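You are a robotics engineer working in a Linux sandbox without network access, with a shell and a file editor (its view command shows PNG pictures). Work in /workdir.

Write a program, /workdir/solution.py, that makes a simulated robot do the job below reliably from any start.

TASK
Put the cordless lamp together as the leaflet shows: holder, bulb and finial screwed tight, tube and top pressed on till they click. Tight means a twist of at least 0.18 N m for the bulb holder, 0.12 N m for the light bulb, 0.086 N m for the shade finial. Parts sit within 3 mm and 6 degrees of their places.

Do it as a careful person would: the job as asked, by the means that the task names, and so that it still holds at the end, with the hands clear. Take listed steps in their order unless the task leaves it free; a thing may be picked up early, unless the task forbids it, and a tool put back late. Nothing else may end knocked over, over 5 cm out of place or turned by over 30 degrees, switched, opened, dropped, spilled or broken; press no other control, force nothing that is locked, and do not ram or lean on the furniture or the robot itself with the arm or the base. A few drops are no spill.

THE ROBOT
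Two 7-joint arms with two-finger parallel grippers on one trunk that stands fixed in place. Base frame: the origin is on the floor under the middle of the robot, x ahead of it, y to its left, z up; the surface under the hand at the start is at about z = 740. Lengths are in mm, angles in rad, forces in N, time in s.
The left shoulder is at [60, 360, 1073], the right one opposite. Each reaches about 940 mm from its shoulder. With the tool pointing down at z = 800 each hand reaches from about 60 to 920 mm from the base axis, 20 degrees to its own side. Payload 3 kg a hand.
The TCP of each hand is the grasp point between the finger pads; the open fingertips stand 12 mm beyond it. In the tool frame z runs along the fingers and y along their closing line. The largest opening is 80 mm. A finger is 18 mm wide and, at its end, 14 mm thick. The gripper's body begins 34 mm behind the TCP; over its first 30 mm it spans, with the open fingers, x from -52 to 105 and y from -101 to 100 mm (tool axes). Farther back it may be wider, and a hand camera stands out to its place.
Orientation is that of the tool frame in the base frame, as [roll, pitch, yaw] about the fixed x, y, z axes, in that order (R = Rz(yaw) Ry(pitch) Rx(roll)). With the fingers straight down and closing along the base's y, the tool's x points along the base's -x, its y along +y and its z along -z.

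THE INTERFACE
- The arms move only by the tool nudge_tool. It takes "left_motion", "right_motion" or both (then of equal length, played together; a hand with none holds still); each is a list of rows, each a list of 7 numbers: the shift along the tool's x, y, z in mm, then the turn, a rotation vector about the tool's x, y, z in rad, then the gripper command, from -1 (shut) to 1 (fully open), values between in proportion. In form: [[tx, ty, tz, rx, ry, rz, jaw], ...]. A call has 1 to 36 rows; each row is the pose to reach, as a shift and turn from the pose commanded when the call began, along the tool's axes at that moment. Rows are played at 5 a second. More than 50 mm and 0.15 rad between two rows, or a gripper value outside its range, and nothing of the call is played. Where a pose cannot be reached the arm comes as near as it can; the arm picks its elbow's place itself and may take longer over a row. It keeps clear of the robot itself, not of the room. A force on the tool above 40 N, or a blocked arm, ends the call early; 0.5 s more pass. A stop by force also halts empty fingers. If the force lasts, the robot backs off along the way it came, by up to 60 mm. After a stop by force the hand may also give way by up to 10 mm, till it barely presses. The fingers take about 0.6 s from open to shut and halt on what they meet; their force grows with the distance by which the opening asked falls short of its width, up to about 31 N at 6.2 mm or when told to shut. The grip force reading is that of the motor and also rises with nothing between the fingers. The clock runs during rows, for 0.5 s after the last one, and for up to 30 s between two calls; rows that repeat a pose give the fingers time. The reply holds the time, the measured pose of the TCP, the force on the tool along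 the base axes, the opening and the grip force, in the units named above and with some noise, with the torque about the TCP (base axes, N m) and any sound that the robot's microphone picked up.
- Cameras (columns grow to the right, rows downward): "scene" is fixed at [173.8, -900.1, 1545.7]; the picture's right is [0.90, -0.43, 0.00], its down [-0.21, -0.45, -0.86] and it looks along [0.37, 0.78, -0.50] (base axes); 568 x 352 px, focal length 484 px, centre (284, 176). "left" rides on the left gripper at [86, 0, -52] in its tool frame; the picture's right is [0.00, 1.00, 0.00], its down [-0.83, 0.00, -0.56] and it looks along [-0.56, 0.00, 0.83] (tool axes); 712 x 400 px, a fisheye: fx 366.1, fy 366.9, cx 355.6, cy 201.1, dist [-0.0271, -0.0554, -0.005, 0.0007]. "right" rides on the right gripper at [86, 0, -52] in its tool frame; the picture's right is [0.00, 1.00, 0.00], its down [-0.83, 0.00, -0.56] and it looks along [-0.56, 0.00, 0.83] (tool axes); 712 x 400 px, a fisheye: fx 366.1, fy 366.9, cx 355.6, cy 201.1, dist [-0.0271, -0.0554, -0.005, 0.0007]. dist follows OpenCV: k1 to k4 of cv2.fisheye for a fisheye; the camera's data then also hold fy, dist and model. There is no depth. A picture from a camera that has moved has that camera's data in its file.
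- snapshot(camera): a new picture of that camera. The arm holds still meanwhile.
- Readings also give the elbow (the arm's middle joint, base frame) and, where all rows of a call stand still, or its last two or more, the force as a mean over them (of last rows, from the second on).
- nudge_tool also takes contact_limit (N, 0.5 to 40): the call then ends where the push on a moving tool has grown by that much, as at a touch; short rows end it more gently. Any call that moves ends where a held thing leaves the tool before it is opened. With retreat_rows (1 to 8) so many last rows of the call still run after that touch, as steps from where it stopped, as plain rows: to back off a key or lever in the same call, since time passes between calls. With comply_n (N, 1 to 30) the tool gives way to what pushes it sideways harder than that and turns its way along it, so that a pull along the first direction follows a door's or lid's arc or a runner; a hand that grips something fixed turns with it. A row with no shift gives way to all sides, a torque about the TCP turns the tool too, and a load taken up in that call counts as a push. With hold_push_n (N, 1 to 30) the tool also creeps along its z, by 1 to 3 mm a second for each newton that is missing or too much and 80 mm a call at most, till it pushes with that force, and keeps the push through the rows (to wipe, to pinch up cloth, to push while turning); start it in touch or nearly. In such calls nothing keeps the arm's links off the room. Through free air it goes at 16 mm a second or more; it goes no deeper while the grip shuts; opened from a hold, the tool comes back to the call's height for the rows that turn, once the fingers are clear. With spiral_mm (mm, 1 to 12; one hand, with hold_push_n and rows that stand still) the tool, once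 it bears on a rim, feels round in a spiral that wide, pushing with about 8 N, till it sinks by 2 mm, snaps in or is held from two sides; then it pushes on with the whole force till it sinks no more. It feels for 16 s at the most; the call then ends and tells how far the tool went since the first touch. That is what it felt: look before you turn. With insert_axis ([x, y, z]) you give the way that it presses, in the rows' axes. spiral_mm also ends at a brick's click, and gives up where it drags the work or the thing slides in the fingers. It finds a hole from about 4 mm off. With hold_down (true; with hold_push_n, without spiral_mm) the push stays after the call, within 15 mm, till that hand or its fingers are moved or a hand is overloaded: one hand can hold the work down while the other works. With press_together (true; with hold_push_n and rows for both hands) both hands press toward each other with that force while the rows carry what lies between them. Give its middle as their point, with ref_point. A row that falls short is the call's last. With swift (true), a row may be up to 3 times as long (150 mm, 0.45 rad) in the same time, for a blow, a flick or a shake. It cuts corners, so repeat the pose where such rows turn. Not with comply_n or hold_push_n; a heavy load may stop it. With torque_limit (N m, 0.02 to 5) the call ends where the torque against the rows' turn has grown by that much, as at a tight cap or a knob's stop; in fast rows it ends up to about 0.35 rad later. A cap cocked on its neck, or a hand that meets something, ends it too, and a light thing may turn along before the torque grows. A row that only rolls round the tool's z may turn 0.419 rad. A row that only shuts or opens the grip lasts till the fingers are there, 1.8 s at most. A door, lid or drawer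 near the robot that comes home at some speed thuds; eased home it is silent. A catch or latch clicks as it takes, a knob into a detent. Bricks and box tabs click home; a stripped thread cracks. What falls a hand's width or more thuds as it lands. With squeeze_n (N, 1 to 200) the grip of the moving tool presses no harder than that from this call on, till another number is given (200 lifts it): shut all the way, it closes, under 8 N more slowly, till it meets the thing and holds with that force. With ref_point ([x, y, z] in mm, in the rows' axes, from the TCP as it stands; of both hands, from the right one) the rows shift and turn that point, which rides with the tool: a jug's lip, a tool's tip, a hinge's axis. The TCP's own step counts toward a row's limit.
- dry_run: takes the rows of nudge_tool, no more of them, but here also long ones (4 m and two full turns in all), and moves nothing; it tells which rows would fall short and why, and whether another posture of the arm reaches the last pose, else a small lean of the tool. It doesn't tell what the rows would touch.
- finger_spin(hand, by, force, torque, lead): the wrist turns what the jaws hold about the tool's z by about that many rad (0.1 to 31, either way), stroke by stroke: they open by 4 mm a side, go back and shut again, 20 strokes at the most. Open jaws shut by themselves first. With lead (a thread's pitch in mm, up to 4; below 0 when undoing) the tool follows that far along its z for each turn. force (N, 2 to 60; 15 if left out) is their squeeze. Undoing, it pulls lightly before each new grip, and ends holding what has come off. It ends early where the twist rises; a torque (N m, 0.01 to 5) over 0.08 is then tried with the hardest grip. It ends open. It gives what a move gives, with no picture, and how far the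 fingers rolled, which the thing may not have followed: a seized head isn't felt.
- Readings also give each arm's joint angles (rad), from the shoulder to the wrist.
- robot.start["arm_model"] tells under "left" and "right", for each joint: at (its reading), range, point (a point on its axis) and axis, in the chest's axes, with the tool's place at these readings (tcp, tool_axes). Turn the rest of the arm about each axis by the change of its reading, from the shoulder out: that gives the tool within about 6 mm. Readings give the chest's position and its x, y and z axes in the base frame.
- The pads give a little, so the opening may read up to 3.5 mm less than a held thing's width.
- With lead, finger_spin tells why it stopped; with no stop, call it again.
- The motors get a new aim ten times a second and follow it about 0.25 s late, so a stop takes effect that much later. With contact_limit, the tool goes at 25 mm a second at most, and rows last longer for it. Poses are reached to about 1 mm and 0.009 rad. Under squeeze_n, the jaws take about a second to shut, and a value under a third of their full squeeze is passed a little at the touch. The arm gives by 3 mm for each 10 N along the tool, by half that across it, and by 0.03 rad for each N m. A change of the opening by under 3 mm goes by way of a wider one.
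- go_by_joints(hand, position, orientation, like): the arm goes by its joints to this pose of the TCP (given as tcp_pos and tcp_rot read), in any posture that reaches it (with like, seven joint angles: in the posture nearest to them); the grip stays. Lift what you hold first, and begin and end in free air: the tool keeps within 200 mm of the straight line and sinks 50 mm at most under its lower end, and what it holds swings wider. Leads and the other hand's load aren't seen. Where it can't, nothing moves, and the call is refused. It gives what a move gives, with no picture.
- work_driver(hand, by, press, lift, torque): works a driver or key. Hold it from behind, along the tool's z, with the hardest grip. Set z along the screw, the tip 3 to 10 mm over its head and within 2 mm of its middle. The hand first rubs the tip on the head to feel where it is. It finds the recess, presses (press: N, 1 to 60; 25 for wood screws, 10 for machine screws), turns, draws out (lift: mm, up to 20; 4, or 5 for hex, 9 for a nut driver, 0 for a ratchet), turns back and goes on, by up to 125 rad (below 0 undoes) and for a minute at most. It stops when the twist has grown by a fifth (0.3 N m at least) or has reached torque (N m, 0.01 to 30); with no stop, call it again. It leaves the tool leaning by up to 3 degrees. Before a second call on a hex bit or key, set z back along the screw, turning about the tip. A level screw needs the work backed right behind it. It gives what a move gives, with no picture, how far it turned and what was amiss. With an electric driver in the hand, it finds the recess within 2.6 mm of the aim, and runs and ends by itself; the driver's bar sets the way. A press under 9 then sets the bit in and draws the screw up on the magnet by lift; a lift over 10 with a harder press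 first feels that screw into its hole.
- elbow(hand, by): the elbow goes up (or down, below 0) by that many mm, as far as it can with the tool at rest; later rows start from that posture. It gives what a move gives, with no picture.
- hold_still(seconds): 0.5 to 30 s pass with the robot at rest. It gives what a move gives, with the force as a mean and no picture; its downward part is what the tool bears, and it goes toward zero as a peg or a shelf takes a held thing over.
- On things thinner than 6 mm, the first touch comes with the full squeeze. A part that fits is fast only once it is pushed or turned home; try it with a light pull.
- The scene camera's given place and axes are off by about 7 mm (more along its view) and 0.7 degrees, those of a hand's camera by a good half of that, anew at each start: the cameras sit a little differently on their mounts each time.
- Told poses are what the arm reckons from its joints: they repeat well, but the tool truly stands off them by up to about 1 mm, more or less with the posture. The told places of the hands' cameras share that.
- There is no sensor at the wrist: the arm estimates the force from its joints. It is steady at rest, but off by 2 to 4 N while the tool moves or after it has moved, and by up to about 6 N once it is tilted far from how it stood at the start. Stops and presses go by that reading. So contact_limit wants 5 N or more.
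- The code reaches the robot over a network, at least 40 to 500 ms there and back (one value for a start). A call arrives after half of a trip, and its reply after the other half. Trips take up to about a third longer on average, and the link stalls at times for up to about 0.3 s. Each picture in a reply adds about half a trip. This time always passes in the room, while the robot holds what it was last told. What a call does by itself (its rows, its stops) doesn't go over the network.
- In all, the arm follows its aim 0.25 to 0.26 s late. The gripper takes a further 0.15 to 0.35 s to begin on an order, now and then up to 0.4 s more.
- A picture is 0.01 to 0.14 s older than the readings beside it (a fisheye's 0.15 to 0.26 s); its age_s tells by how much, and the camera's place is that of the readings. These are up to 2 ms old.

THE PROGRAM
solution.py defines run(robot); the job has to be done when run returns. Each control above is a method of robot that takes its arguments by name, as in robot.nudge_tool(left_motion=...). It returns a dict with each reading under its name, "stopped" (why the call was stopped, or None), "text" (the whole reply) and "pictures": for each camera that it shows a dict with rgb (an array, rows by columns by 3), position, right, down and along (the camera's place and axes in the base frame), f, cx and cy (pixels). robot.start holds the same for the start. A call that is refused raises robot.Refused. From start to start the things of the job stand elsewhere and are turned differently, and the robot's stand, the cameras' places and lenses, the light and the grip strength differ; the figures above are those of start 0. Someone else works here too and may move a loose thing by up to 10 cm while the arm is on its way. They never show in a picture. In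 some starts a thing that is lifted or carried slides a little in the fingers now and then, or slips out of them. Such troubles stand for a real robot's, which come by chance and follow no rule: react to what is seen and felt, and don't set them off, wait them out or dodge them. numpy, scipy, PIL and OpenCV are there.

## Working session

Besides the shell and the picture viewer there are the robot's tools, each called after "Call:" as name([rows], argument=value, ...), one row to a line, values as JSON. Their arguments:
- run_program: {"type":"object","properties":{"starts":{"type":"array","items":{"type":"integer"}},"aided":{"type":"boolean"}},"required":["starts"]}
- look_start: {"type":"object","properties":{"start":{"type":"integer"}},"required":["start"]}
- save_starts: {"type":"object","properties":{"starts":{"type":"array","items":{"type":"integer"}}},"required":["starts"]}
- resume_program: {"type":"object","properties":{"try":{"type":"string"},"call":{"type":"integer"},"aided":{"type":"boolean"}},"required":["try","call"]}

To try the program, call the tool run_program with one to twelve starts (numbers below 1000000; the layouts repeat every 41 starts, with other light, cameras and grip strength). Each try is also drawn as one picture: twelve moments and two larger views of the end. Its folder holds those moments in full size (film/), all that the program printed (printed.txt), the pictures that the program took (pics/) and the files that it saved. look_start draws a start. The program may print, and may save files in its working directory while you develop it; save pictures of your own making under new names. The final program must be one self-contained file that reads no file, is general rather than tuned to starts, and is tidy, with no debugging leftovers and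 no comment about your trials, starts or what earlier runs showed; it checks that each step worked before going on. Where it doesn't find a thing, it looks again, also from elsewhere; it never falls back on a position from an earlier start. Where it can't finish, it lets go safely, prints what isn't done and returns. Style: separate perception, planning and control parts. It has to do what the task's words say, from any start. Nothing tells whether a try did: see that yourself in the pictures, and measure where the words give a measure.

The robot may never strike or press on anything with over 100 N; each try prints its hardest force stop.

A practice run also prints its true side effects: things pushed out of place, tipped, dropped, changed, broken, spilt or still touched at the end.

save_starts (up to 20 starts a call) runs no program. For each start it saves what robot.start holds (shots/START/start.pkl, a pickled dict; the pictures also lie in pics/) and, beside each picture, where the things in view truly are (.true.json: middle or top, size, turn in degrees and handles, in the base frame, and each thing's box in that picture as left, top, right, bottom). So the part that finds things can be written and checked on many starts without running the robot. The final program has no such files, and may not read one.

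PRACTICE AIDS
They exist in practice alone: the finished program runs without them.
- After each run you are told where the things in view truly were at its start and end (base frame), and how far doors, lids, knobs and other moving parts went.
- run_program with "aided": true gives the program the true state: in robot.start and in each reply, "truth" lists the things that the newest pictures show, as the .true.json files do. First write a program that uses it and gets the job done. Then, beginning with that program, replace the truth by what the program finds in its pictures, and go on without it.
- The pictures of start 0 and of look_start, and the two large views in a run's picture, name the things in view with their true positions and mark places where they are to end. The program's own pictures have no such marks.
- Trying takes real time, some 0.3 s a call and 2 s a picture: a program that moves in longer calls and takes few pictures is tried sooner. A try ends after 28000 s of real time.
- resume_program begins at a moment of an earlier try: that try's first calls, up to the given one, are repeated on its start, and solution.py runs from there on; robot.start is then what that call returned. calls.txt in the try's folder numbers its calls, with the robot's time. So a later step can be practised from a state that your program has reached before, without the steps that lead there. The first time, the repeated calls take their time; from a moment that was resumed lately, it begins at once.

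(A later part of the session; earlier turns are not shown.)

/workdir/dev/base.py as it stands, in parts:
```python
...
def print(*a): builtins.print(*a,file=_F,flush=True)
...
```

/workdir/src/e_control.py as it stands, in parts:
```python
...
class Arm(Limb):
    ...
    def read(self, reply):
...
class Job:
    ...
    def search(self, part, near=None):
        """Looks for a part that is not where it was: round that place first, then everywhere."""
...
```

```bash
cd /workdir && python3 dev/brief.py 024
```

```text
== 024_start41
    disc(l c0.7 t-8) tube(l c3.0 shift) vase(l c1.9 t-16) ring(l c0.5) bead(l c0.0) dish(l c0.0) holder(l c0.0) bulb(l c0.2) tube(l c0.0) top(r c4.5 shift) top(l c0.0) shade(r c5.1 t-16 shift) shade(l c0.0) finial(l c0.1) | end 982.4 s elbow y 419 j3 0.56 swings 22
== 024_start42
    foot(r c3.5 shift) disc(l c2.2 t-16) vase(r c1.8 t-16) ring(l c1.9 t-16) [search#141]
   !! #147 ! install Slipped the spacer ring has slipped out
    ring(l c1.9 t-16) bead(r c0.6) [search#189]
   !! #195 ! install Slipped the round bead has slipped out
    bead(r c0.6) dish(r c0.0) holder(l c3.0 shift) holder(r c0.0) [spiral#286] bulb(r c0.0) tube(r c2.0) top(r c0.1) [search#363]
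   !! #407 ! install Slipped the studded top has slipped out
    [search#407]
   !! #449 ! install Setback no arm can take the studded top
    [search#449]
   !! #455 ! install Setback no arm can take the studded top
    [search#455]
   !! #461 ! install Setback no arm can take the studded top
    [search#461]
   !! #467 ! install Setback no arm can take the studded top
    [search#467]
   !! #473 ! install Setback no arm can take the studded top
    [search#473]
   !! #479 ! install Setback no arm can take the studded top
    [search#479]
   !! #485 ! install Setback no arm can take the studded top
    [search#485]
   !! #491 ! install Setback no arm can take the studded top
    [search#491]
   !! #497 ! install Setback no arm can take the studded top
    [search#497]
   !! #503 ! install Setback no arm can take the studded top
    [search#503]
   !! #509 ! install Setback no arm can take the studded top
    [search#509]
   !! #515 ! install Setback no arm can take the studded top
    [search#515]
   !! #521 ! install Setback no arm can take the studded top
    | end 1092.3 s elbow y 377 j3 0.27 swings 24
== 024_start43
    tube(r c3.1 shift) disc(l c0.0) top(r c21.5 t37 shift) vase(l c0.0) ring(l c0.2) bead(l c0.0) dish(l c0.0) holder(l c0.1) bulb(l c0.6) tube(l c0.0) top(l c0.0) shade(r c1.5 t-16) finial(l c4.4 t-8 shift) finial(l c0.0) | end 983.0 s elbow y 412 j3 0.65 swings 18
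== 024_start44
    disc(l c0.4) vase(l c0.0) ring(l c0.4) bead(l c0.0) dish(l c0.0) holder(r c2.4) bulb(r c0.1) [spiral#218] tube(l c0.0) top(r c0.7) shade(r c0.0) [search#313]
   !! #321 ! install Setback the lamp shade was not where it had been
    shade(r c0.0) finial(r c0.6) | end 1006.2 s elbow y 372 j3 0.38 swings 19
== 024_start45
    disc(l c0.8) vase(l c0.1) ring(l c0.3) bead(r c2.9 t16) [search#138]
   !! #150 ! install Slipped the round bead has slipped out
    shade(r c3.0 shift) bead(r c8.4 t40 shift) bead(r c0.0) dish(l c0.0) holder(l c0.0) bulb(l c0.1) tube(l c0.0) top(r c4.4) [spiral#355] shade(r c0.0) finial(r c0.0) [spiral#409] [FORCE#412] [FORCE#414] [FORCE#418] [FORCE#420]
   !! #420 ! install Stuck the shade finial cannot be set down
    [FORCE#423] [FORCE#425] [FORCE#429] [FORCE#431] | end 932.5 s elbow y 378 j3 0.61 swings 21
== 024_start46
    disc(l c0.2) vase(l c0.0) ring(l c0.0) bead(l c0.2) dish(l c0.1) holder(l c1.1) bulb(l c0.0) tube(l c0.0) shade(r c3.0 shift) top(r c4.2 shift) top(l c0.0) shade(l c0.0) finial(l c0.0) | end 917.8 s elbow y 418 j3 0.59 swings 17
== 024_start47
    disc(l c0.0) vase(l c0.0) ring(l c0.2) [search#93]
   !! #99 ! install Setback the spacer ring was not where it had been
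    ring(l c0.0) bead(l c0.1) dish(l c0.4) holder(l c0.1) bulb(r c0.2) tube(r c0.0) top(r c0.1) shade(r c0.0) finial(r c3.4) | end 888.1 s elbow y 421 j3 0.6 swings 16
== 024_start48
    disc(l c0.0) vase(r c0.0) ring(l c0.5) bead(l c0.0) finial(r c6.8 t16 shift) dish(l c0.4) holder(l c0.2) bulb(l c0.1) tube(r c0.7) top(r c0.5) shade(r c0.0) finial(r c0.1) | end 943.6 s elbow y 372 j3 0.68 swings 22
== 024_start49
    disc(l c0.4) [search#57]
   !! #63 ! install Slipped the seat disc has slipped out
    disc(l c0.4) vase(l c0.0) ring(l c0.0) bead(l c2.1 t8) dish(l c0.2) holder(l c0.0) [search#194]
   !! #206 ! install Slipped the bulb holder has slipped out
    holder(l c13.5 t-24 shift) [search#225] holder(l c0.0) [search#243]
   !! #257 ! install Slipped the bulb holder has slipped out
    holder(l c13.2 t-24 shift) [search#274] holder(l c0.1)
   !! #301 ! install Setback the bulb holder has slid in the fingers
    holder(l c0.1) bulb(l c0.0) tube(l c0.0) top(l c0.2) shade(r c1.5 t-16) finial(l c0.0) | end 1123.5 s elbow y 430 j3 0.67 swings 17
== 024_start50
    disc(r c0.3) vase(l c0.6) ring(r c0.4) bead(l c1.4 t-8) tube(r c7.3 t-23 shift) dish(l c0.6 t-8) holder(l c0.6) bulb(r c0.0) tube(r c0.0) top(r c0.7) shade(r c0.1) finial(r c0.0) | end 1020.4 s elbow y 376 j3 0.51 swings 20
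== 024_start51
    disc(l c0.0) [spiral#58] vase(l c0.0) ring(l c0.4) bead(l c1.1 t-8) dish(l c0.1) holder(l c0.6) bulb(l c0.3) tube(l c0.0) top(r c0.2) shade(r c0.0) finial(r c9.4 t-23 shift) finial(r c0.0) | end 886.9 s elbow y 380 j3 0.64 swings 17
== 024_start52
    finial(l c13.2 t30 shift) disc(l c1.3) vase(l c0.7 t-8) ring(l c0.3) bead(l c0.3) dish(l c0.0) holder(l c0.0) [spiral#192] bulb(l c0.0) tube(l c0.0) top(l c2.7) shade(r c2.7 t-23) finial(l c0.0) [spiral#344]
   !! #353 ! install Setback the shade finial did not go on
    finial(l c0.0) | end 978.8 s elbow y 403 j3 0.59 swings 16
```

View /workdir/runs/024_start45/film.png

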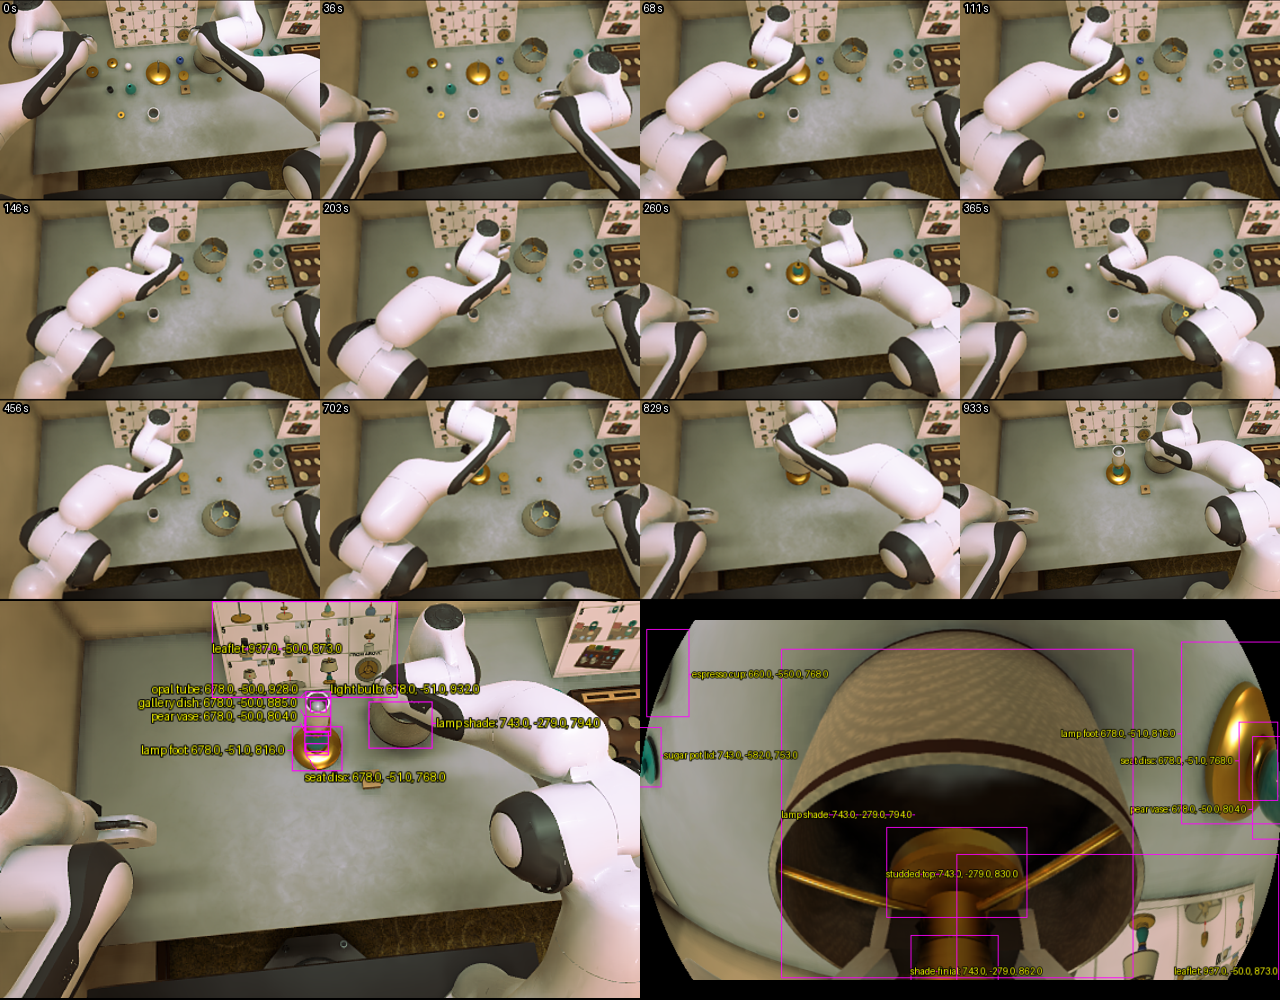

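```bash
cd /workdir && cat dev/seg.sh; dev/seg.sh 024_start45 398 416 260; echo; dev/seg.sh 024_start52 336 354 260
```

```text
#!/bin/bash
# seg.sh run from to [width]
awk -v a=$2 -v b=$3 '{n=substr($2,2)+0; if(n>=a&&n<=b) print}' /workdir/runs/$1/out.txt | sed 's/   */  /g; s/right hand out of reach, approached as far as the arm can/REACH/; s/left hand out of reach, approached as far as the arm can/REACH/; s/ (1 is at the shoulder)//; s/stopped in row//; s/the force on the tool//' | cut -c1-${4:-200}
 858.8 #398  = sighted  -> <[ 617.  -351.9  740. ] lean 0 head 0> TRUTH [616.0, -352.0] z[740.0, 768.0] tilt0
 860.4 #399  . r 2  [ 617.1 -352.  788.1] F [0.5, -3.7, 2.2] w 46.9 0.0 j-0.02,0.52,0.04 e-363  
 862.4 #400  . r 5 {'contact_limit': 8.0} [ 617.3 -352.2  757.7] F [0.3, -1.4, 2.3] w 46.9 0.0 j-0.01,0.60,0.02 e-361  
 863.8 #401  . r 1  [ 617.3 -351.8  757.9] F [-0.7, -1.8, 3.2] w 22.8 21.8 j-0.02,0.60,0.03 e-362  
 863.8 #402  = depth_in_hand shade finial [ 0.3 -0.  17.9] [ 0.  0. -1.] -> -0.78 TRUTH [616.0, -352.0] z[740.0, 768.0] tilt0
 863.8 #402  = take  -> -0.78 
 863.8 #402  > mount right 0.46 -0.78
 863.8 #402  = find_lamp 10 [2] [678.5 -50.6] -> [678.5 -50.6] TRUTH [678.0, -51.0] z[740.0, 892.0] tilt0
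 868.4 #403  . r 16  [ 679.5  -50.3 1048.7] F [-0.9, -1.0, 0.7] w 22.8 22.1 j0.27,0.48,0.25 e-283  
 868.4 #404  = depth_in_hand shade finial [ 0.3 -0.  17.9] [ 0.  0. -1.] -> 0.40 TRUTH [678.0, -51.0] z[1030.0, 1058.0] tilt0
 868.4 #404  > insert right [678.5 -50.6] 0.46
 870.3 #405  . r 3 {'contact_limit': 8.0} [ 679.6  -50.6 1034.3] F [0.5, -1.1, 1.3] w 22.8 21.4 j0.27,0.49,0.24 e-282  
 871.4 #406  . r 2  [ 678.8  -50.3 1033.7] F [-1.6, -1.1, 1.8] w 22.8 22.3 j0.27,0.49,0.24 e-283  
 873.6 #407  . r 9 {'contact_limit': 6.0} [ 678.7  -49.3 1025.5] F [0.8, 0.5, 0.8] w 22.8 21.8 j0.27,0.49,0.24 e-282 STOP: 7 (right hand):  changed by as muc 
 875.3 #408  . r 4 {'contact_limit': 6.0} [ 678.7  -49.4 1025.5] F [0.9, 1.0, 0.3] w 22.8 22.1 j0.27,0.49,0.24 e-282 STOP: 4 (right hand):  changed by as muc 
 892.6 #409  . r 6 {'hold_push_n': 8, 'spiral_mm': 4} [ 678.8  -49.5 1025.4] F [3.2, -2.6, 8.5] w 22.8 22.4 j0.27,0.49,0.24 e-282  ['the right tool went since the first touch: [0.1, -0.2, -0.1]']
 893.6 #410  . r 1  [ 678.5  -49.6 1025.5] F [2.7, -2.5, 0.8] w 22.8 22.2 j0.27,0.49,0.24 e-282  
 893.6 #410  ! insert Setback the shade finial did not go on
 893.6 #410  ! mount Setback the shade finial did not go on
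 893.6 #410  > put_aside right
 893.6 #411  .dry every row is in reach
 893.6 #411  > set_down right [ 620. -360.] 0.00 0.00
 897.7 #412  . r 16  [ 622.6 -357.4  857.1] F [-0.2, -1.2, 0.4] w 23.1 21.9 j-0.03,0.37,0.03 e-362 STOP: 16 (right hand):  passed its limit ['heard: pop, pop']
 897.7 #412  ! set_down Setback the right arm did not get through
 897.7 #413  .dry every row is in reach
 897.7 #413  > set_down right [ 700. -360.] 0.00 0.00
 901.4 #414  . r 14  [ 701.4 -360.4  852.1] F [-0.9, -0.8, 1.0] w 21.8 21.6 j-0.02,0.57,0.02 e-363 STOP: 14 (right hand):  passed its limit 
 901.4 #414  ! set_down Setback the right arm did not get through
 901.4 #415  .dry every row is in reach
 901.4 #415  > set_down right [ 540. -340.] 0.04 0.00
 903.8 #416  . r 7  [ 701.2 -360.3 1082.1] F [-0.4, -0.3, 0.2] w 21.8 21.9 j-0.02,0.28,0.02 e-361  

 707.7 #336  = depth_in_hand shade finial [-0.4  0.  17.7] [ 0.  0. -1.] -> -0.07 TRUTH [460.0, 20.0] z[740.0, 768.0] tilt0
 707.7 #336  = take  -> -0.07 
 707.7 #336  > mount left -0.31 -0.07
 707.7 #336  = find_lamp 10 [2] [728.9 148.1] -> [728.9 148.1] TRUTH [728.0, 149.0] z[740.0, 892.0] tilt0
 711.9 #337  . l 16  [ 729.3  148.3 1048.1] F [1.8, -0.1, 0.2] w 22.5 42.9 j0.41,0.51,-0.13 e280  
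 711.9 #338  = depth_in_hand shade finial [-0.4  0.  17.7] [ 0.  0. -1.] -> 1.26 TRUTH [729.0, 149.0] z[1028.0, 1058.0] tilt3
 711.9 #338  > insert left [728.9 148.1] -0.31
 713.3 #339  . l 3 {'contact_limit': 8.0} [ 728.1  147.2 1033.6] F [2.7, 0.2, 1.1] w 22.5 43.6 j0.41,0.52,-0.13 e279  
 714.3 #340  . l 2  [ 728.3  148.6 1033.4] F [2.8, -0.4, 1.4] w 22.5 42.8 j0.41,0.52,-0.13 e280  
 715.3 #341  . l 2  [ 728.3  148.5 1033.4] F [3.3, -0.3, 1.5] w 22.5 43.3 j0.41,0.52,-0.13 e280  
 717.8 #342  . l 9 {'contact_limit': 6.0} [ 728.9  148.3 1025.3] F [0.7, 0.3, 2.5] w 22.5 43.5 j0.41,0.52,-0.13 e278 STOP: 9 (left hand):  changed by as much 
 719.4 #343  . l 4 {'contact_limit': 6.0} [ 728.8  148.4 1025.3] F [0.0, -0.7, 2.4] w 22.5 42.5 j0.41,0.52,-0.13 e279 STOP: 4 (left hand):  changed by as much 
 736.5 #344  . l 6 {'hold_push_n': 8, 'spiral_mm': 4} [ 728.6  147.5 1024.8] F [3.1, 1.5, 10.1] w 22.5 42.9 j0.40,0.51,-0.12 e280  ['the left tool went since the first touch: [-0.3, -0.4, -0.4]']
 737.3 #345  . l 1  [ 728.8  147.5 1024.9] F [2.7, -0.2, -0.9] w 22.5 42.5 j0.40,0.52,-0.12 e280  
 737.3 #345  ! insert Setback the shade finial did not go on
 737.3 #345  ! mount Setback the shade finial did not go on
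 737.3 #345  > put_aside left
 737.3 #346  .dry every row is in reach
 737.3 #346  > set_down left [480.  20.] -0.68 0.00
 741.0 #347  . l 15  [479.8  19.1 801.3] F [0.8, -0.6, 0.8] w 22.5 43.1 j0.63,0.46,0.04 e230  
 743.1 #348  . l 7 {'contact_limit': 8.0} [479.6  18.7 768.7] F [0.6, -1.1, 2.8] w 22.5 43.2 j0.64,0.54,0.04 e219  
 746.5 #349  . l 13 {'contact_limit': 5.0} [479.7  19.7 758.6] F [1.3, 0.3, 0.7] w 22.5 43.0 j0.64,0.56,0.04 e215 STOP: 13 (left hand):  changed by as muc 
 747.8 #350  . l 4 {'contact_limit': 5.0} [479.8  19.7 758.6] F [1.5, 0.5, 1.0] w 22.5 43.0 j0.64,0.56,0.04 e215 STOP: 4 (left hand):  changed by as much 
 749.2 #351  . l 1  [479.8  19.6 758.6] F [2.2, 1.0, 0.8] w 47.5 0.1 j0.65,0.57,0.03 e213  
 752.4 #352  . l 13  [ 479.  19.3 1045.8] F [0.8, 0.2, 0.7] w 47.5 0.1 j0.61,0.00,0.07 e307  
 753.7 #353  . l 1  [ 479.  19.4 1045.9] F [1.9, 0.7, 1.4] w 79.5 0.0 j0.61,0.00,0.07 e308  
 753.7 #353  ! carry_out Setback the shade finial did not go on
 753.7 #353  ! install Setback the shade finial did not go on
 753.7 #353  > install shade finial
 753.7 #354  .dry every row is in reach
 753.7 #354  > carry_out plan(shade finial left c0.0 <[480.  20. 758.] y-39 t0> -> None y-18 t0)
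 753.7 #354  > inspect_lamp left
```

```bash
cd /workdir && dev/seg.sh 024_start42 348 372 260; ls runs/024_start42/pics | tail -60 | tr '\n' ' '
```

```text
 774.2 #348  . r 18  [ 695.3 -322.  883.7] F [-0.2, -1.4, -1.8] w 80.0 0.1 j0.12,0.50,-0.07 e-338  
 774.2 #348  > sighted right studded top <[ 696.4 -321.9  740. ] lean 0 head 0> 12
 774.2 #349  = sighted  -> <[ 696.6 -321.8  740. ] lean 0 head 0> TRUTH [696.0, -321.0] z[740.0, 784.0] tilt0
 775.8 #350  . r 3  [ 695.7 -322.1  813.2] F [0.1, -1.7, -1.1] w 80.0 0.0 j0.11,0.63,-0.06 e-336  
 775.8 #350  > sighted right studded top <[ 696.6 -321.8  740. ] lean 0 head 0> 5
 775.8 #351  = sighted  -> <[ 696.  -321.4  740. ] lean 0 head 0> TRUTH [696.0, -321.0] z[740.0, 784.0] tilt0
 777.8 #352  . r 2  [ 696.4 -320.9  803.4] F [0.8, -1.2, -1.0] w 75.1 0.1 j0.11,0.66,-0.05 e-335  
 778.8 #353  . r 2  [ 696.4 -320.9  803.5] F [1.1, -1.5, -1.0] w 75.1 0.1 j0.11,0.66,-0.05 e-335  
 779.9 #354  . r 2  [ 695.2 -321.3  803.4] F [0.5, -1.2, -0.3] w 75.1 0.0 j0.11,0.65,-0.05 e-335  
 782.6 #355  . r 9 {'contact_limit': 8.0} [ 695.9 -321.5  754.9] F [-0.1, -1.6, -0.1] w 75.1 0.1 j0.11,0.76,-0.05 e-334  
 784.5 #356  . r 1  [ 696.4 -321.4  755.1] F [0.7, -1.4, 0.3] w 50.5 28.1 j0.12,0.76,-0.05 e-333  
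 784.5 #357  = depth_in_hand studded top [ 0.4 -0.  15.1] [ 0.  0. -1.] -> 0.41 TRUTH [696.0, -321.0] z[740.0, 784.0] tilt0
 784.5 #357  = take  -> 0.41 
 784.5 #357  > mount right 0.37 0.41
 784.5 #357  = find_lamp 8 [2] [761.9 -89.9] -> [761.9 -89.9] TRUTH [762.0, -89.0] z[740.0, 892.0] tilt0
 788.5 #358  . r 15  [ 762.4  -89.7 1008.9] F [-0.5, -2.4, -1.6] w 50.2 27.3 j0.29,0.74,0.12 e-271  
 788.5 #359  = depth_in_hand studded top [ 0.4 -0.  15.1] [ 0.  0. -1.] -> 6.67 TRUTH [762.0, -90.0] z[987.0, 1031.0] tilt0
 788.5 #359  ! mount Setback the studded top has slid in the fingers
 788.5 #359  > put_aside right
 788.5 #360  .dry every row is in reach
 788.5 #360  > set_down right [ 560. -280.] 0.16 0.00
 790.6 #361  . r 2  [ 762.3  -89.8 1042.6] F [0.7, -0.7, -0.8] w 0.0 18.5 j0.29,0.73,0.12 e-271 STOP: 2 (right hand): the held thing left the tool; the comma 
 790.6 #361  ! set_down Slipped the studded top has slipped out
 790.6 #361  ! put_aside Slipped the studded top has slipped out
 791.9 #362  . r 3  [ 762.4  -90.2 1057.2] F [-0.8, -1.9, 0.0] w 0.0 18.9 j0.30,0.73,0.12 e-271  
 793.4 #363  . r 1  [ 762.4  -90.2 1057.1] F [-1.5, -2.1, 0.1] w 80.0 0.0 j0.30,0.73,0.12 e-271  
 793.4 #363  > search studded top [762.3 -89.8]
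 796.1 #364  . r 10  [ 706.7  -57.2 1015.8] F [0.4, -1.6, 0.4] w 80.0 0.1 j0.44,0.57,-0.00 e-257  
 799.1 #366  . r 10  [ 702.8 -112.6 1016.8] F [-0.8, -1.3, 0.9] w 80.0 0.1 j0.27,0.48,0.12 e-290  
 802.0 #368  . r 10  [ 743.2 -150.7 1016.5] F [1.5, -1.3, 0.0] w 80.0 0.1 j0.12,0.59,0.23 e-310  
 802.0 #369  = find_anyhow studded top [3] -> None TRUTH [762.0, -89.0] z[966.0, 1010.0] tilt0
 802.0 #369  > survey 
 804.7 #370  . r 2  [ 743.1 -150.6 1046.9] F [-0.1, -1.8, 0.1] w 80.0 0.1 j0.12,0.56,0.24 e-312  
 807.8 #371  . r go_by_joints  [ 359.9 -479.8 1089.6] F [0.7, -0.8, -0.4] w 80.0 0.2 j-0.38,-0.74,-0.00 e-304  
 809.1 #372  . r 3  [ 359.6 -480.3 1060.2] F [0.5, -2.1, 1.1] w 80.0 0.0 j-0.38,-0.71,0.00 e-306  
516_right.json 516_right.png 518_right.json 518_right.png 520_right.json 520_right.png 522_right.json 522_right.png 525_right.json 525_right.png 527_right.json 527_right.png 529_right.json 529_right.png 531_right.json 531_right.png 533_right.json 533_right.png 535_right.json 535_right.png 537_right.json 537_right.png 539_right.json 539_right.png 541_right.json 541_right.png 543_right.json 543_right.png 545_right.json 545_right.png 547_right.json 547_right.png 549_right.json 549_right.png 551_right.json 551_right.png 554_right.json 554_right.png 556_right.json 556_right.png 558_right.json 558_right.png 560_right.json 560_right.png 562_right.json 562_right.png 564_right.json 564_right.png 566_right.json 566_right.png 568_right.json 568_right.png 570_right.json 570_right.png 572_right.json 572_right.png 574_right.json 574_right.png 576_right.json 576_right.png 
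```

```bash
cd /workdir/dev && cat hooks.py | head -90; cat rl.py | head -40
```

```text
# ---------------- development instrumentation (not part of the solution) ----------------
import pickle as _pickle, time as _time, traceback as _tb, builtins as _b
np.set_printoptions(precision=1,suppress=True,linewidth=200)
_F=open('out.txt','w'); _LOG=[]; _STATE={}; _TRUTH={}; _DEPTH=[0]; _N=[0]
def _p(*a): _b.print('%6.1f #%d'%(_STATE.get('clock',0),_N[0]),' '*_DEPTH[0]*2,*a,file=_F,flush=True)
def _s(x):
    if isinstance(x,Part): return x.name
    if isinstance(x,Limb): return x.side
    if isinstance(x,Stance): return '<%s y%.0f t%.0f>'%(x.point,np.degrees(x.yaw),np.degrees(x.tilt))
    if isinstance(x,Pose): return '<%s lean %.0f head %.0f>'%(x.base,np.degrees(x.lean),np.degrees(x.heading))
    if isinstance(x,Find): return '%s %s %.2f'%(x.part.name,_s(x.pose),x.score)
    if isinstance(x,Plan): return 'plan(%s %s c%.1f %s -> %s y%.0f t%.0f)'%(x.hold.part.name,x.limb.side,x.cost,_s(x.grasp),x.spot,np.degrees(x.yaw),np.degrees(x.tilt))
    if isinstance(x,(list,tuple)): return '[%d]'%len(x) if len(x)>3 or any(isinstance(i,(Picture,Plan)) for i in x) else '('+','.join(map(_s,x))+')'
    if isinstance(x,float): return '%.2f'%x
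    if isinstance(x,(Picture,Job,Scene,dict)) or callable(x): return ''
    return str(x)
def _t(part):
    t=_TRUTH.get(part.name); return t and 'TRUTH %s z%s tilt%s'%(t['centre'][:2],t['foot_top_z'],t['tilt'])
def _wrap(owner,name,enter=True):
    f=owner[name] if isinstance(owner,dict) else getattr(owner,name)
    def g(*a,**k):
        args=' '.join(filter(None,map(_s,a)))
        if enter: _p('>',name,args); _DEPTH[0]+=1
        try: r=f(*a,**k)
        except Exception as e:
            _p('!',name,type(e).__name__,e); raise
        finally: _DEPTH[0]-=enter
        parts=[x for x in a if isinstance(x,Part)] or ([FOOT] if 'lamp' in name else [])
        if r is not None or not enter: _p('=',name,'' if enter else args,'->',_s(r),(_t(parts[0]) or '') if parts else '')
        return r
    if isinstance(owner,dict): owner[name]=g
    else: setattr(owner,name,g)
for _n in ('install','carry_out','search','inspect_lamp','sighted','take','set_down','put_aside','mount','fasten','height_of','seat_again','insert','let_go','survey','bring_foot_in_reach'): _wrap(Job,_n)
for _n in ('find_anyhow','find_lamp','height_on_lamp','depth_in_hand'): _wrap(globals(),_n,False)
_JOB=[]; _init=Job.__init__
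def _i(self,robot): _JOB.append(self); _init(self,robot)
Job.__init__=_i
class _Spy:
    def __init__(s,robot):
        s._r=robot; s.start=robot.start; s.Refused=robot.Refused; s._note(robot.start)
        for c,p in robot.start['pictures'].items(): _LOG.append(dict(p,tag='start',side=c,state=dict(_STATE),truth=robot.start.get('truth'),call=0))
    def _note(s,r):
        _STATE.update({k:v for k,v in r.items() if k not in('pictures','truth','arm_model')})
        for t in r.get('truth') or []: _TRUTH[t['name']]=t
    def __getattr__(s,name):
        def call(**k):
            _N[0]+=1
            try: r=getattr(s._r,name)(**k)
            except s.Refused as e: _p('REFUSED',name,e); raise
            s._note(r)
            extra=[l[:150] for l in r['text'].split('\n') if not l.startswith(('clock','left_','right_','chest','stops so far','left joints','right joints','stopped in row','taken'))]
            if name=='snapshot':
                fr=[f.name for f in _tb.extract_stack() if f.name in('survey','sighted','take','mount','search','inspect_lamp')]
                _LOG.append(dict(r['pictures'][k['camera']],tag=' '.join(fr),side=k['camera'],state=dict(_STATE),truth=r.get('truth'),call=_N[0],mount=_JOB[0].arms[SIDES.index(k['camera'])].lens.mount.copy(),count=_JOB[0].scene.count))
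            elif name=='dry_run': _p('.dry',r['text'][:400].replace('\n',' | '))
            else:
                h=k.get('hand') or ('left' if 'left_motion' in k else 'right'); o={a:b for a,b in k.items() if 'motion' not in a and a not in('hand','insert_axis','position','orientation','like')}
                _p('.',h[0],name if name!='nudge_tool' else len(k[h+'_motion']),o or '',np.array(r[h+'_tcp_pos']),'F',r[h+'_force'],'w',r[h+'_gripper_width'],r[h+'_grasp_force'],'j%.2f,%.2f,%.2f'%tuple(r[h+'_joint angles'][:3]),'e%d'%r[h+'_elbow'][1],'STOP:'+r['stopped'][:70] if r['stopped'] else '',extra or '')
            return r
        return call
_run=run
def run(robot):
    try: _run(_Spy(robot))
    except Exception: _p(_tb.format_exc()); raise
    finally: _pickle.dump(_LOG,open('log.pkl','wb'))
"""helpers for logs of whole runs"""
from core import *
def load_run(name):
    L=pickle.load(open('/workdir/runs/%s/log.pkl'%name,'rb'))
    lenses=new_lenses(L)
    return L,lenses
def with_mount(p,lenses):
    q=pic_of(p,lenses)
    if 'mount' in p:
        import copy; q.lens=copy.copy(q.lens); q.lens.mount=p['mount']
    q.call=p['call']
    return q
def calibrated(name):
    L,lenses=load_run(name)
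    if not any('mount' in p for p in L):
        pics=[pic_of(p,lenses) for p in L if p['tag']=='survey'][:10]
        calibrate_on_table(pics,list(lenses.values()))
        for f in find_standing((FOOT,*ORDER),pics): note_sightings(f.part,f.pose,pics,f.part,6)
        calibrate(list(lenses.values()))
    else:
        for p in L:
            if p['tag']=='survey' and lenses[p['side']].tint is None: pic_of(p,lenses)
    return L,lenses
def by_call(L,lenses,*calls):
    return [with_mount(p,lenses) for p in L if p['call'] in calls and p['side']!='scene']
```

```bash
cd /workdir/dev && cat > ins.py <<'E'
"""statistics of the insertions"""
import glob,re,sys
want=sys.argv[1]
for d in sorted(glob.glob('/workdir/runs/0[12][0-9]_*')):
    try: L=open(d+'/out.txt').read().split('\n')
    except OSError: continue
    for i,l in enumerate(L):
        if '> insert' not in l: continue
        g=[re.search(r'depth_in_hand (\w+ \w+) \[ *(\S+) +(\S+) +(\S+) *\].*-> (\S+) TRUTH.*z\[(\S+), (\S+)\] tilt(\d+)',x) for x in L[max(0,i-12):i]]
        g=[x for x in g if x]
        if not g or want not in g[-1][1]: continue
        base=float(g[-1][4]); out=[]
        for x in L[i+1:i+30]:
            m=re.search(r'\. ([lr]) (\S+) (\{.*\})? *\[ *(\S+) +(\S+) +(\S+) *\] F \[(.*?)\] w (\S+)',x)
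            if '! insert' in x: out.append('FAIL'); break
            if not m: continue
            u=float(m[6])-base-740; o=m[3] or ''
            if 'finger_spin' in x:
                r=re.search(r"rolled: (\S+)'",x); out.append('spin%s>%.1f%s'%(r[1] if r else '',u,'T' if 'rose' in x else ''))
            elif 'spiral' in o: out.append('spiral>%.1f %s'%(u,re.search(r'touch: (\[.*?\])',x)[1] if 'touch:' in x else ''))
            elif 'hold_push' in o: out.append('push%s>%.1f%s'%(re.search(r'n\': (\d+)',o)[1],u,'C' if 'heard' in x else ''))
            elif "6.0" in o: out.append('%.1f%s%s'%(u,'s' if 'STOP' in x else '','C' if 'heard' in x else ''))
            if '> height_of' in x or float(m[8])>75: break
        print(d[14:].ljust(12),m and m[1],'dep',' '.join(x[5] for x in g[-2:]),'t'+g[-1][8],'|',' '.join(out))
E
python3 ins.py finial
```

```text
015_start0   l dep -0.37 -0.43 t0 | 266.2 266.2 spin12.566>264.2 spin12.566>263.3 spin12.566>261.8 spin0.035>261.8T spin0.035>261.7T
015_start10  r dep 0.65 0.48 t0 | 266.4s 266.4s spin12.566>265.0 spin12.566>263.5 spin12.566>260.3 spin0.209>260.3T spin0.035>260.4T
015_start3   r dep -0.44 -0.46 t0 | 266.0s 266.0 spin12.566>263.0 spin12.566>261.6 spin11.921>259.9T spin0.035>259.7T
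015_start4   r dep 0.67 0.52 t0 | 266.6s 266.6 spin12.566>264.3 spin12.566>261.9 spin12.566>260.1 spin0.035>260.0T spin0.035>260.0T
015_start5   l dep -0.00 -0.09 t0 | 266.3s 266.3s spin12.566>264.4 spin12.566>261.6 spin12.566>259.0 spin0.035>258.7T spin0.017>258.7T
015_start6   r dep -0.87 -1.05 t0 | 266.1s 266.1s spin12.566>263.8 spin12.566>260.8 spin12.566>259.0 spin0.035>259.1T spin0.035>259.2T
015_start8   l dep -0.06 0.88 t0 | 267.2s 267.2s spiral>267.1 [0.1, -0.1, -0.1] spin12.566>265.4 spin12.566>263.2 spin12.566>261.2 spin0.035>261.1T spin0.035>261.1T
015_start9   r dep -0.73 -0.93 t0 | 266.2s 266.2s spin12.566>264.3 spin12.566>262.0 spin12.566>259.4 spin0.192>259.5T spin0.017>259.5T
019_start1   r dep -0.00 0.05 t0 | 266.2s 266.2 spin12.566>264.2 spin12.566>262.1 spin12.566>259.2 spin0.209>259.2T spin0.035>259.4T
019_start11  l dep -0.48 -0.37 t0 | 266.1s 266.1s spin12.566>263.9 spin12.566>262.5 spin12.566>260.3 spin0.035>260.7T spin0.035>260.6T
019_start2   l dep -0.80 -0.81 t0 | 266.0 266.0 spin12.566>264.2 spin12.566>262.5 spin12.566>260.7 spin0.035>260.7T spin0.035>260.7T
019_start3   r dep -0.30 -0.43 t0 | 265.6s 265.6 spin12.566>264.4 spin12.566>262.6 spin12.566>261.1 spin0.017>261.0T spin0.035>261.0T
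019_start5   l dep -0.25 -0.21 t1 | 266.0s 266.0s spin12.566>263.4 spin12.566>262.4 spin12.566>260.9 spin0.035>260.9T spin0.035>260.8T
019_start7   r dep -0.18 -0.32 t0 | 265.7s 265.7s spin12.566>264.7 spin12.566>263.3 spin12.566>261.2 spin0.035>261.3T spin0.035>261.4T
019_start9   r dep -0.77 -0.93 t1 | 266.3s 266.4 spin12.566>264.8 spin12.566>262.1 spin12.566>259.3 spin0.209>259.2T spin0.035>259.2T
023_start12  l dep -0.58 -0.54 t0 | 266.2s 266.2 spin12.566>264.5 spin12.566>263.0 spin12.566>261.5 spin0.035>261.3T spin0.035>261.2T
023_start13  l dep 0.09 -0.08 t0 | 266.2s 266.3 spin12.566>264.1 spin12.566>262.5 spin12.566>260.8 spin0.035>261.0T spin0.035>261.0T
023_start14  l dep 0.00 0.07 t0 | 266.5s 266.5 spin12.566>264.2 spin12.566>262.9 spin12.566>261.7 spin0.035>261.9T spin0.035>261.8T
023_start15  r dep -0.11 -0.05 t0 | 266.3 266.3 spin12.566>264.3 spin12.566>261.2 spin12.566>259.5 spin0.209>259.4T spin0.035>259.5T
023_start16  r dep -0.81 -0.82 t0 | 266.3s 266.2 spin12.566>264.1 spin12.566>263.1 spin12.566>260.9 spin0.035>260.9T spin0.035>260.8T
023_start17  l dep -0.20 -0.12 t0 | 266.7s 266.7 spin12.566>265.2 spin12.566>263.7 spin12.566>261.8 spin0.035>261.6T spin0.035>261.6T
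023_start18  r dep 0.13 0.21 t0 | 266.3s 266.3s spin12.566>263.9 spin12.566>261.2 spin11.921>259.0T spin0.035>259.2T
023_start19  r dep -0.44 -0.39 t1 | 266.0s 266.1 spin12.566>263.8 spin12.566>262.2 spin11.921>261.2T spin0.035>261.3T
024_start41  l dep -0.79 -0.76 t1 | 266.1s 266.3 spin12.566>264.1 spin12.566>261.2 spin12.566>259.6 spin0.035>259.9T spin0.035>259.8T
024_start43  l dep -0.66 -0.60 t0 | 266.7s 266.7 spin12.566>265.5 spin12.566>263.7 spin12.566>262.3 spin0.035>262.6T spin0.035>262.6T
024_start44  r dep 0.37 0.26 t1 | 266.3 266.3 spin12.566>264.9 spin12.566>263.5 spin12.566>261.7 spin0.035>261.6T spin0.035>261.7T
024_start45  None dep -0.78 0.40 t0 | 267.6s 267.6s spiral>267.5 [0.1, -0.2, -0.1] FAIL
024_start46  l dep -0.31 -0.25 t0 | 266.3s 266.3 spin12.566>264.7 spin12.566>263.1 spin12.566>260.2 spin0.035>260.0T spin0.035>259.9T
024_start47  r dep -2.38 -2.43 t1 | 265.8s 265.9s spin12.566>262.5 spin12.566>260.8 spin12.566>258.8 spin0.035>258.9T spin0.035>258.9T
024_start48  r dep -0.70 -0.88 t1 | 269.3s 266.1s 266.4 spin12.566>264.1 spin12.566>261.3 spin12.566>259.6 spin0.035>259.4T spin0.035>259.4T
024_start49  l dep -0.11 -0.16 t1 | 266.3 266.3 spin12.566>264.1 spin12.566>262.4 spin12.566>261.0 spin0.035>261.5T spin0.017>261.8T
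024_start50  r dep -0.15 -0.29 t0 | 266.1 266.1 spin12.566>264.7 spin12.566>263.7 spin12.566>262.8 spin0.035>263.0T spin0.035>263.2T
024_start51  r dep -1.05 -1.07 t0 | 266.2s 266.2 spin12.566>263.2 spin12.566>261.7 spin12.566>258.9 spin0.209>258.9T spin0.035>258.9T
024_start52  None dep -0.07 1.26 t3 | 267.6s 267.6s spiral>267.1 [-0.3, -0.4, -0.4] FAIL
024_start52  l dep -0.39 -0.35 t0 | 266.6s 266.5 spin12.566>264.8 spin12.566>262.5 spin12.566>260.7 spin0.035>260.8T spin0.035>260.8T
```

```bash
cd /workdir/dev && python3 ins.py 'studded top' | tail -36
```

```text
015_start0   l dep 0.11 -0.01 t0 | 226.4 226.3 push14>225.5C
015_start10  r dep 0.66 0.56 t1 | 226.2 226.1 push14>225.2C
015_start11  l dep -0.01 0.07 t0 | 226.5s 226.4 push14>225.2C
015_start3   r dep 0.25 0.15 t0 | 226.4s 226.2 push14>225.2C
015_start4   r dep 0.26 0.17 t1 | 226.1s 226.2s push14>224.9C
015_start5   l dep -0.41 -0.42 t1 | 229.1s 228.9s spiral>224.9 [-0.9, 0.1, -3.8]
015_start6   r dep 0.19 0.23 t1 | 226.5s 226.3 push14>225.2C
015_start8   l dep -0.32 -0.27 t0 | 228.7s 226.3s 226.2 push14>225.0C
015_start9   r dep -0.17 -0.24 t0 | 229.3s 228.9s spiral>226.2 [0.4, 0.0, -2.5] push14>225.4C
019_start1   r dep 0.22 0.18 t0 | 226.4s 226.2 push14>225.1C
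019_start11  l dep -0.59 -0.48 t0 | 226.4s 226.4s push14>225.4C
019_start2   l dep -0.07 -0.36 t0 | 226.6s 226.5s push14>225.4C
019_start3   r dep -0.41 -0.80 t0 | 226.3s 226.4s push14>225.1C
019_start5   l dep 0.22 0.11 t0 | 228.9s 228.9s spiral>226.7 [3.0, -2.0, -1.9] push14>225.8C
019_start7   r dep 0.34 0.27 t0 | 226.1s 225.9 push14>225.0C
019_start9   r dep 0.34 0.21 t1 | 226.4 226.4 push14>225.1C
023_start12  l dep -0.24 -0.31 t0 | 226.2s 226.2s push14>224.9C
023_start13  r dep -0.09 -0.37 t1 | 226.8s 226.8s push14>225.4C
023_start14  l dep 0.03 0.01 t0 | 226.3s 226.3s push14>225.0C
023_start15  l dep -0.64 -0.70 t0 | 228.9s 226.5 226.4 push14>225.4C
023_start16  r dep -0.70 -0.70 t1 | 226.3s 226.0 push14>224.8C
023_start17  l dep -0.76 -0.92 t1 | 226.3 226.3 push14>225.4C
023_start18  r dep 0.18 -0.00 t0 | 226.7s 226.5 push14>225.3C
023_start19  r dep -0.14 -0.12 t0 | 226.6s 226.6s push14>225.4C
024_start41  l dep 0.13 -0.06 t0 | 226.3 226.3 push14>225.1C
024_start43  l dep -0.31 -0.20 t0 | 226.4s 226.3 push14>225.2C
024_start44  r dep -0.64 -0.70 t0 | 229.3s 226.5 226.4 push14>225.3C
024_start45  r dep -0.88 -1.11 t0 | 229.3s 229.2s spiral>226.9 [3.6, 0.0, -2.4] push14>226.0C
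024_start46  l dep -0.40 -0.41 t0 | 228.9s 226.7s 226.7s push14>225.3C
024_start47  r dep -1.33 -1.51 t0 | 229.3s 226.3s 226.4s push14>225.1C
024_start48  r dep -0.07 -0.13 t0 | 226.3s 226.4s push14>225.0C
024_start49  l dep 0.28 -0.21 t1 | 225.9 225.9 push14>225.0C
024_start50  r dep 0.08 0.16 t0 | 226.1s 226.0 push14>224.9C
024_start51  r dep -0.83 -1.13 t0 | 229.2s 225.2sC 225.3
024_start52  l dep -0.61 -0.42 t1 | 226.4s 226.3 push14>225.1C
```

```bash
cd /workdir && grep -n "find_anyhow" runs/024_start42/out.txt | cut -c1-220; grep -n "find_anyhow" runs/02[34]*/out.txt | grep -v start42 | cut -c1-230
```

```text
182: 244.6 #147        = find_anyhow spacer ring [3] -> spacer ring <[864.  284.6 740. ] lean 0 head 0> 0.98 TRUTH [864.0, 285.0] z[740.0, 751.0] tilt0
255: 326.4 #195        = find_anyhow round bead [3] -> round bead <[653.3 -57.5 740. ] lean 0 head 0> 1.08 TRUTH [653.0, -57.0] z[740.0, 774.0] tilt0
524: 802.0 #369        = find_anyhow studded top [3] -> None TRUTH [762.0, -89.0] z[966.0, 1010.0] tilt0
547: 850.2 #399        = find_anyhow studded top [10] -> studded top <[ 832.9 -751.6  783.5] lean 180 head 0> 0.37 TRUTH [762.0, -89.0] z[966.0, 1010.0] tilt0
553: 864.9 #407        = find_anyhow studded top [3] -> studded top <[ 856.3 -768.6  768.7] lean 124 head 179> 0.37 TRUTH [762.0, -89.0] z[966.0, 1010.0] tilt0
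561: 876.9 #413      = find_anyhow studded top [3] -> None TRUTH [762.0, -89.0] z[966.0, 1010.0] tilt0
584: 926.2 #443      = find_anyhow studded top [10] -> studded top <[ 981.4 -147.   740. ] lean 0 head 0> 0.41 TRUTH [762.0, -89.0] z[966.0, 1010.0] tilt0
588: 937.0 #449      = find_anyhow studded top [3] -> studded top <[ 968.3 -129.   768.7] lean 127 head 120> 0.44 TRUTH [762.0, -89.0] z[966.0, 1010.0] tilt0
595: 949.1 #455      = find_anyhow studded top [3] -> studded top <[ 967.4 -131.   770.4] lean 131 head 116> 0.44 TRUTH [762.0, -89.0] z[966.0, 1010.0] tilt0
602: 961.2 #461      = find_anyhow studded top [3] -> studded top <[ 967.6 -131.1  769.9] lean 130 head 114> 0.46 TRUTH [762.0, -89.0] z[966.0, 1010.0] tilt0
609: 973.5 #467      = find_anyhow studded top [3] -> studded top <[ 967.3 -130.9  770.4] lean 131 head 116> 0.45 TRUTH [762.0, -89.0] z[966.0, 1010.0] tilt0
616: 985.6 #473      = find_anyhow studded top [3] -> studded top <[ 967.9 -130.8  769.6] lean 129 head 115> 0.44 TRUTH [762.0, -89.0] z[966.0, 1010.0] tilt0
623: 997.7 #479      = find_anyhow studded top [3] -> studded top <[ 967.5 -131.1  769.5] lean 129 head 115> 0.44 TRUTH [762.0, -89.0] z[966.0, 1010.0] tilt0
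630:1009.8 #485      = find_anyhow studded top [3] -> studded top <[ 967.4 -130.7  770.6] lean 131 head 116> 0.42 TRUTH [762.0, -89.0] z[966.0, 1010.0] tilt0
637:1022.0 #491      = find_anyhow studded top [3] -> studded top <[ 967.3 -131.2  770.4] lean 131 head 115> 0.44 TRUTH [762.0, -89.0] z[966.0, 1010.0] tilt0
644:1034.1 #497      = find_anyhow studded top [3] -> studded top <[ 967.8 -130.6  769.2] lean 129 head 115> 0.44 TRUTH [762.0, -89.0] z[966.0, 1010.0] tilt0
651:1046.2 #503      = find_anyhow studded top [3] -> studded top <[ 967.2 -130.8  770.4] lean 131 head 118> 0.44 TRUTH [762.0, -89.0] z[966.0, 1010.0] tilt0
658:1058.2 #509      = find_anyhow studded top [3] -> studded top <[ 967.4 -131.3  770.3] lean 130 head 115> 0.46 TRUTH [762.0, -89.0] z[966.0, 1010.0] tilt0
665:1070.5 #515      = find_anyhow studded top [3] -> studded top <[ 967.4 -130.8  770.4] lean 131 head 117> 0.45 TRUTH [762.0, -89.0] z[966.0, 1010.0] tilt0
672:1082.5 #521      = find_anyhow studded top [3] -> studded top <[ 967.3 -131.   770.5] lean 131 head 116> 0.44 TRUTH [762.0, -89.0] z[966.0, 1010.0] tilt0
runs/023_start15/out.txt:209: 251.8 #156            = find_anyhow gallery dish [3] -> gallery dish <[762.8 293.6 740. ] lean 0 head 0> 0.93 TRUTH [762.0, 293.0] z[740.0, 754.0] tilt0
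runs/023_start16/out.txt:56:  91.2 #59            = find_anyhow seat disc [3] -> seat disc <[435.9 -65.  740. ] lean 0 head 0> 0.99 TRUTH [435.0, -66.0] z[740.0, 753.0] tilt0
runs/023_start17/out.txt:175: 201.4 #131        = find_anyhow round bead [3] -> round bead <[630.2 359.9 748.7] lean 49 head -95> 0.93 TRUTH [628.0, 347.0] z[729.0, 791.0] tilt132
runs/023_start17/out.txt:179: 211.7 #137        = find_anyhow round bead [3] -> round bead <[629.5 359.4 748.7] lean 48 head -91> 1.01 TRUTH [628.0, 347.0] z[729.0, 791.0] tilt132
runs/023_start18/out.txt:51:  83.4 #54            = find_anyhow seat disc [3] -> seat disc <[658.3 352.4 740. ] lean 0 head 0> 0.97 TRUTH [659.0, 351.0] z[740.0, 753.0] tilt0
runs/023_start19/out.txt:45:  72.3 #48            = find_anyhow shade finial [3] -> shade finial <[848.3  78.7 740. ] lean 0 head 0> 0.87 TRUTH [847.0, 77.0] z[740.0, 768.0] tilt0
runs/024_start44/out.txt:450: 744.4 #321            = find_anyhow lamp shade [3] -> lamp shade <[ 705.  -283.3  740. ] lean 0 head 0> 0.75 TRUTH [705.0, -283.0] z[740.0, 848.0] tilt0
runs/024_start45/out.txt:188: 253.5 #144        = find_anyhow round bead [3] -> round bead <[ 685.4 -195.4  761.7] lean 97 head -50> 0.82 TRUTH [696.0, -209.0] z[729.0, 790.0] tilt83
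runs/024_start45/out.txt:192: 266.1 #150        = find_anyhow round bead [3] -> round bead <[ 687.5 -194.9  753.2] lean 67 head -56> 0.67 TRUTH [696.0, -209.0] z[729.0, 790.0] tilt83
runs/024_start47/out.txt:124: 156.8 #99            = find_anyhow spacer ring [3] -> spacer ring <[550.2 461.6 740. ] lean 0 head 0> 0.88 TRUTH [550.0, 462.0] z[740.0, 751.0] tilt0
runs/024_start49/out.txt:65:  99.5 #63        = find_anyhow seat disc [3] -> seat disc <[431.5 178.3 740. ] lean 0 head 0> 1.04 TRUTH [431.0, 178.0] z[740.0, 753.0] tilt0
runs/024_start49/out.txt:282: 323.2 #200        = find_anyhow bulb holder [3] -> bulb holder <[575.4 343.1 753.6] lean 90 head -110> 0.93 TRUTH [570.0, 328.0] z[734.0, 773.0] tilt91
runs/024_start49/out.txt:286: 334.2 #206        = find_anyhow bulb holder [3] -> bulb holder <[564.5 314.  754.1] lean 91 head 70> 0.83 TRUTH [570.0, 328.0] z[734.0, 773.0] tilt91
runs/024_start49/out.txt:319: 379.2 #231          = find_anyhow bulb holder [3] -> bulb holder <[542.9 359.9 740. ] lean 0 head 0> 1.08 TRUTH [543.0, 360.0] z[740.0, 772.0] tilt0
runs/024_start49/out.txt:346: 405.4 #249        = find_anyhow bulb holder [3] -> bulb holder <[562.2 385.3 753.9] lean 91 head 104> 0.92 TRUTH [558.0, 400.0] z[734.0, 773.0] tilt91
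runs/024_start49/out.txt:352: 418.5 #257        = find_anyhow bulb holder [3] -> bulb holder <[562.1 385.2 754. ] lean 91 head 104> 0.89 TRUTH [558.0, 400.0] z[734.0, 773.0] tilt91
runs/024_start49/out.txt:383: 461.6 #280          = find_anyhow bulb holder [3] -> bulb holder <[542.3 359.9 740. ] lean 0 head 0> 1.08 TRUTH [542.0, 360.0] z[740.0, 772.0] tilt0
```

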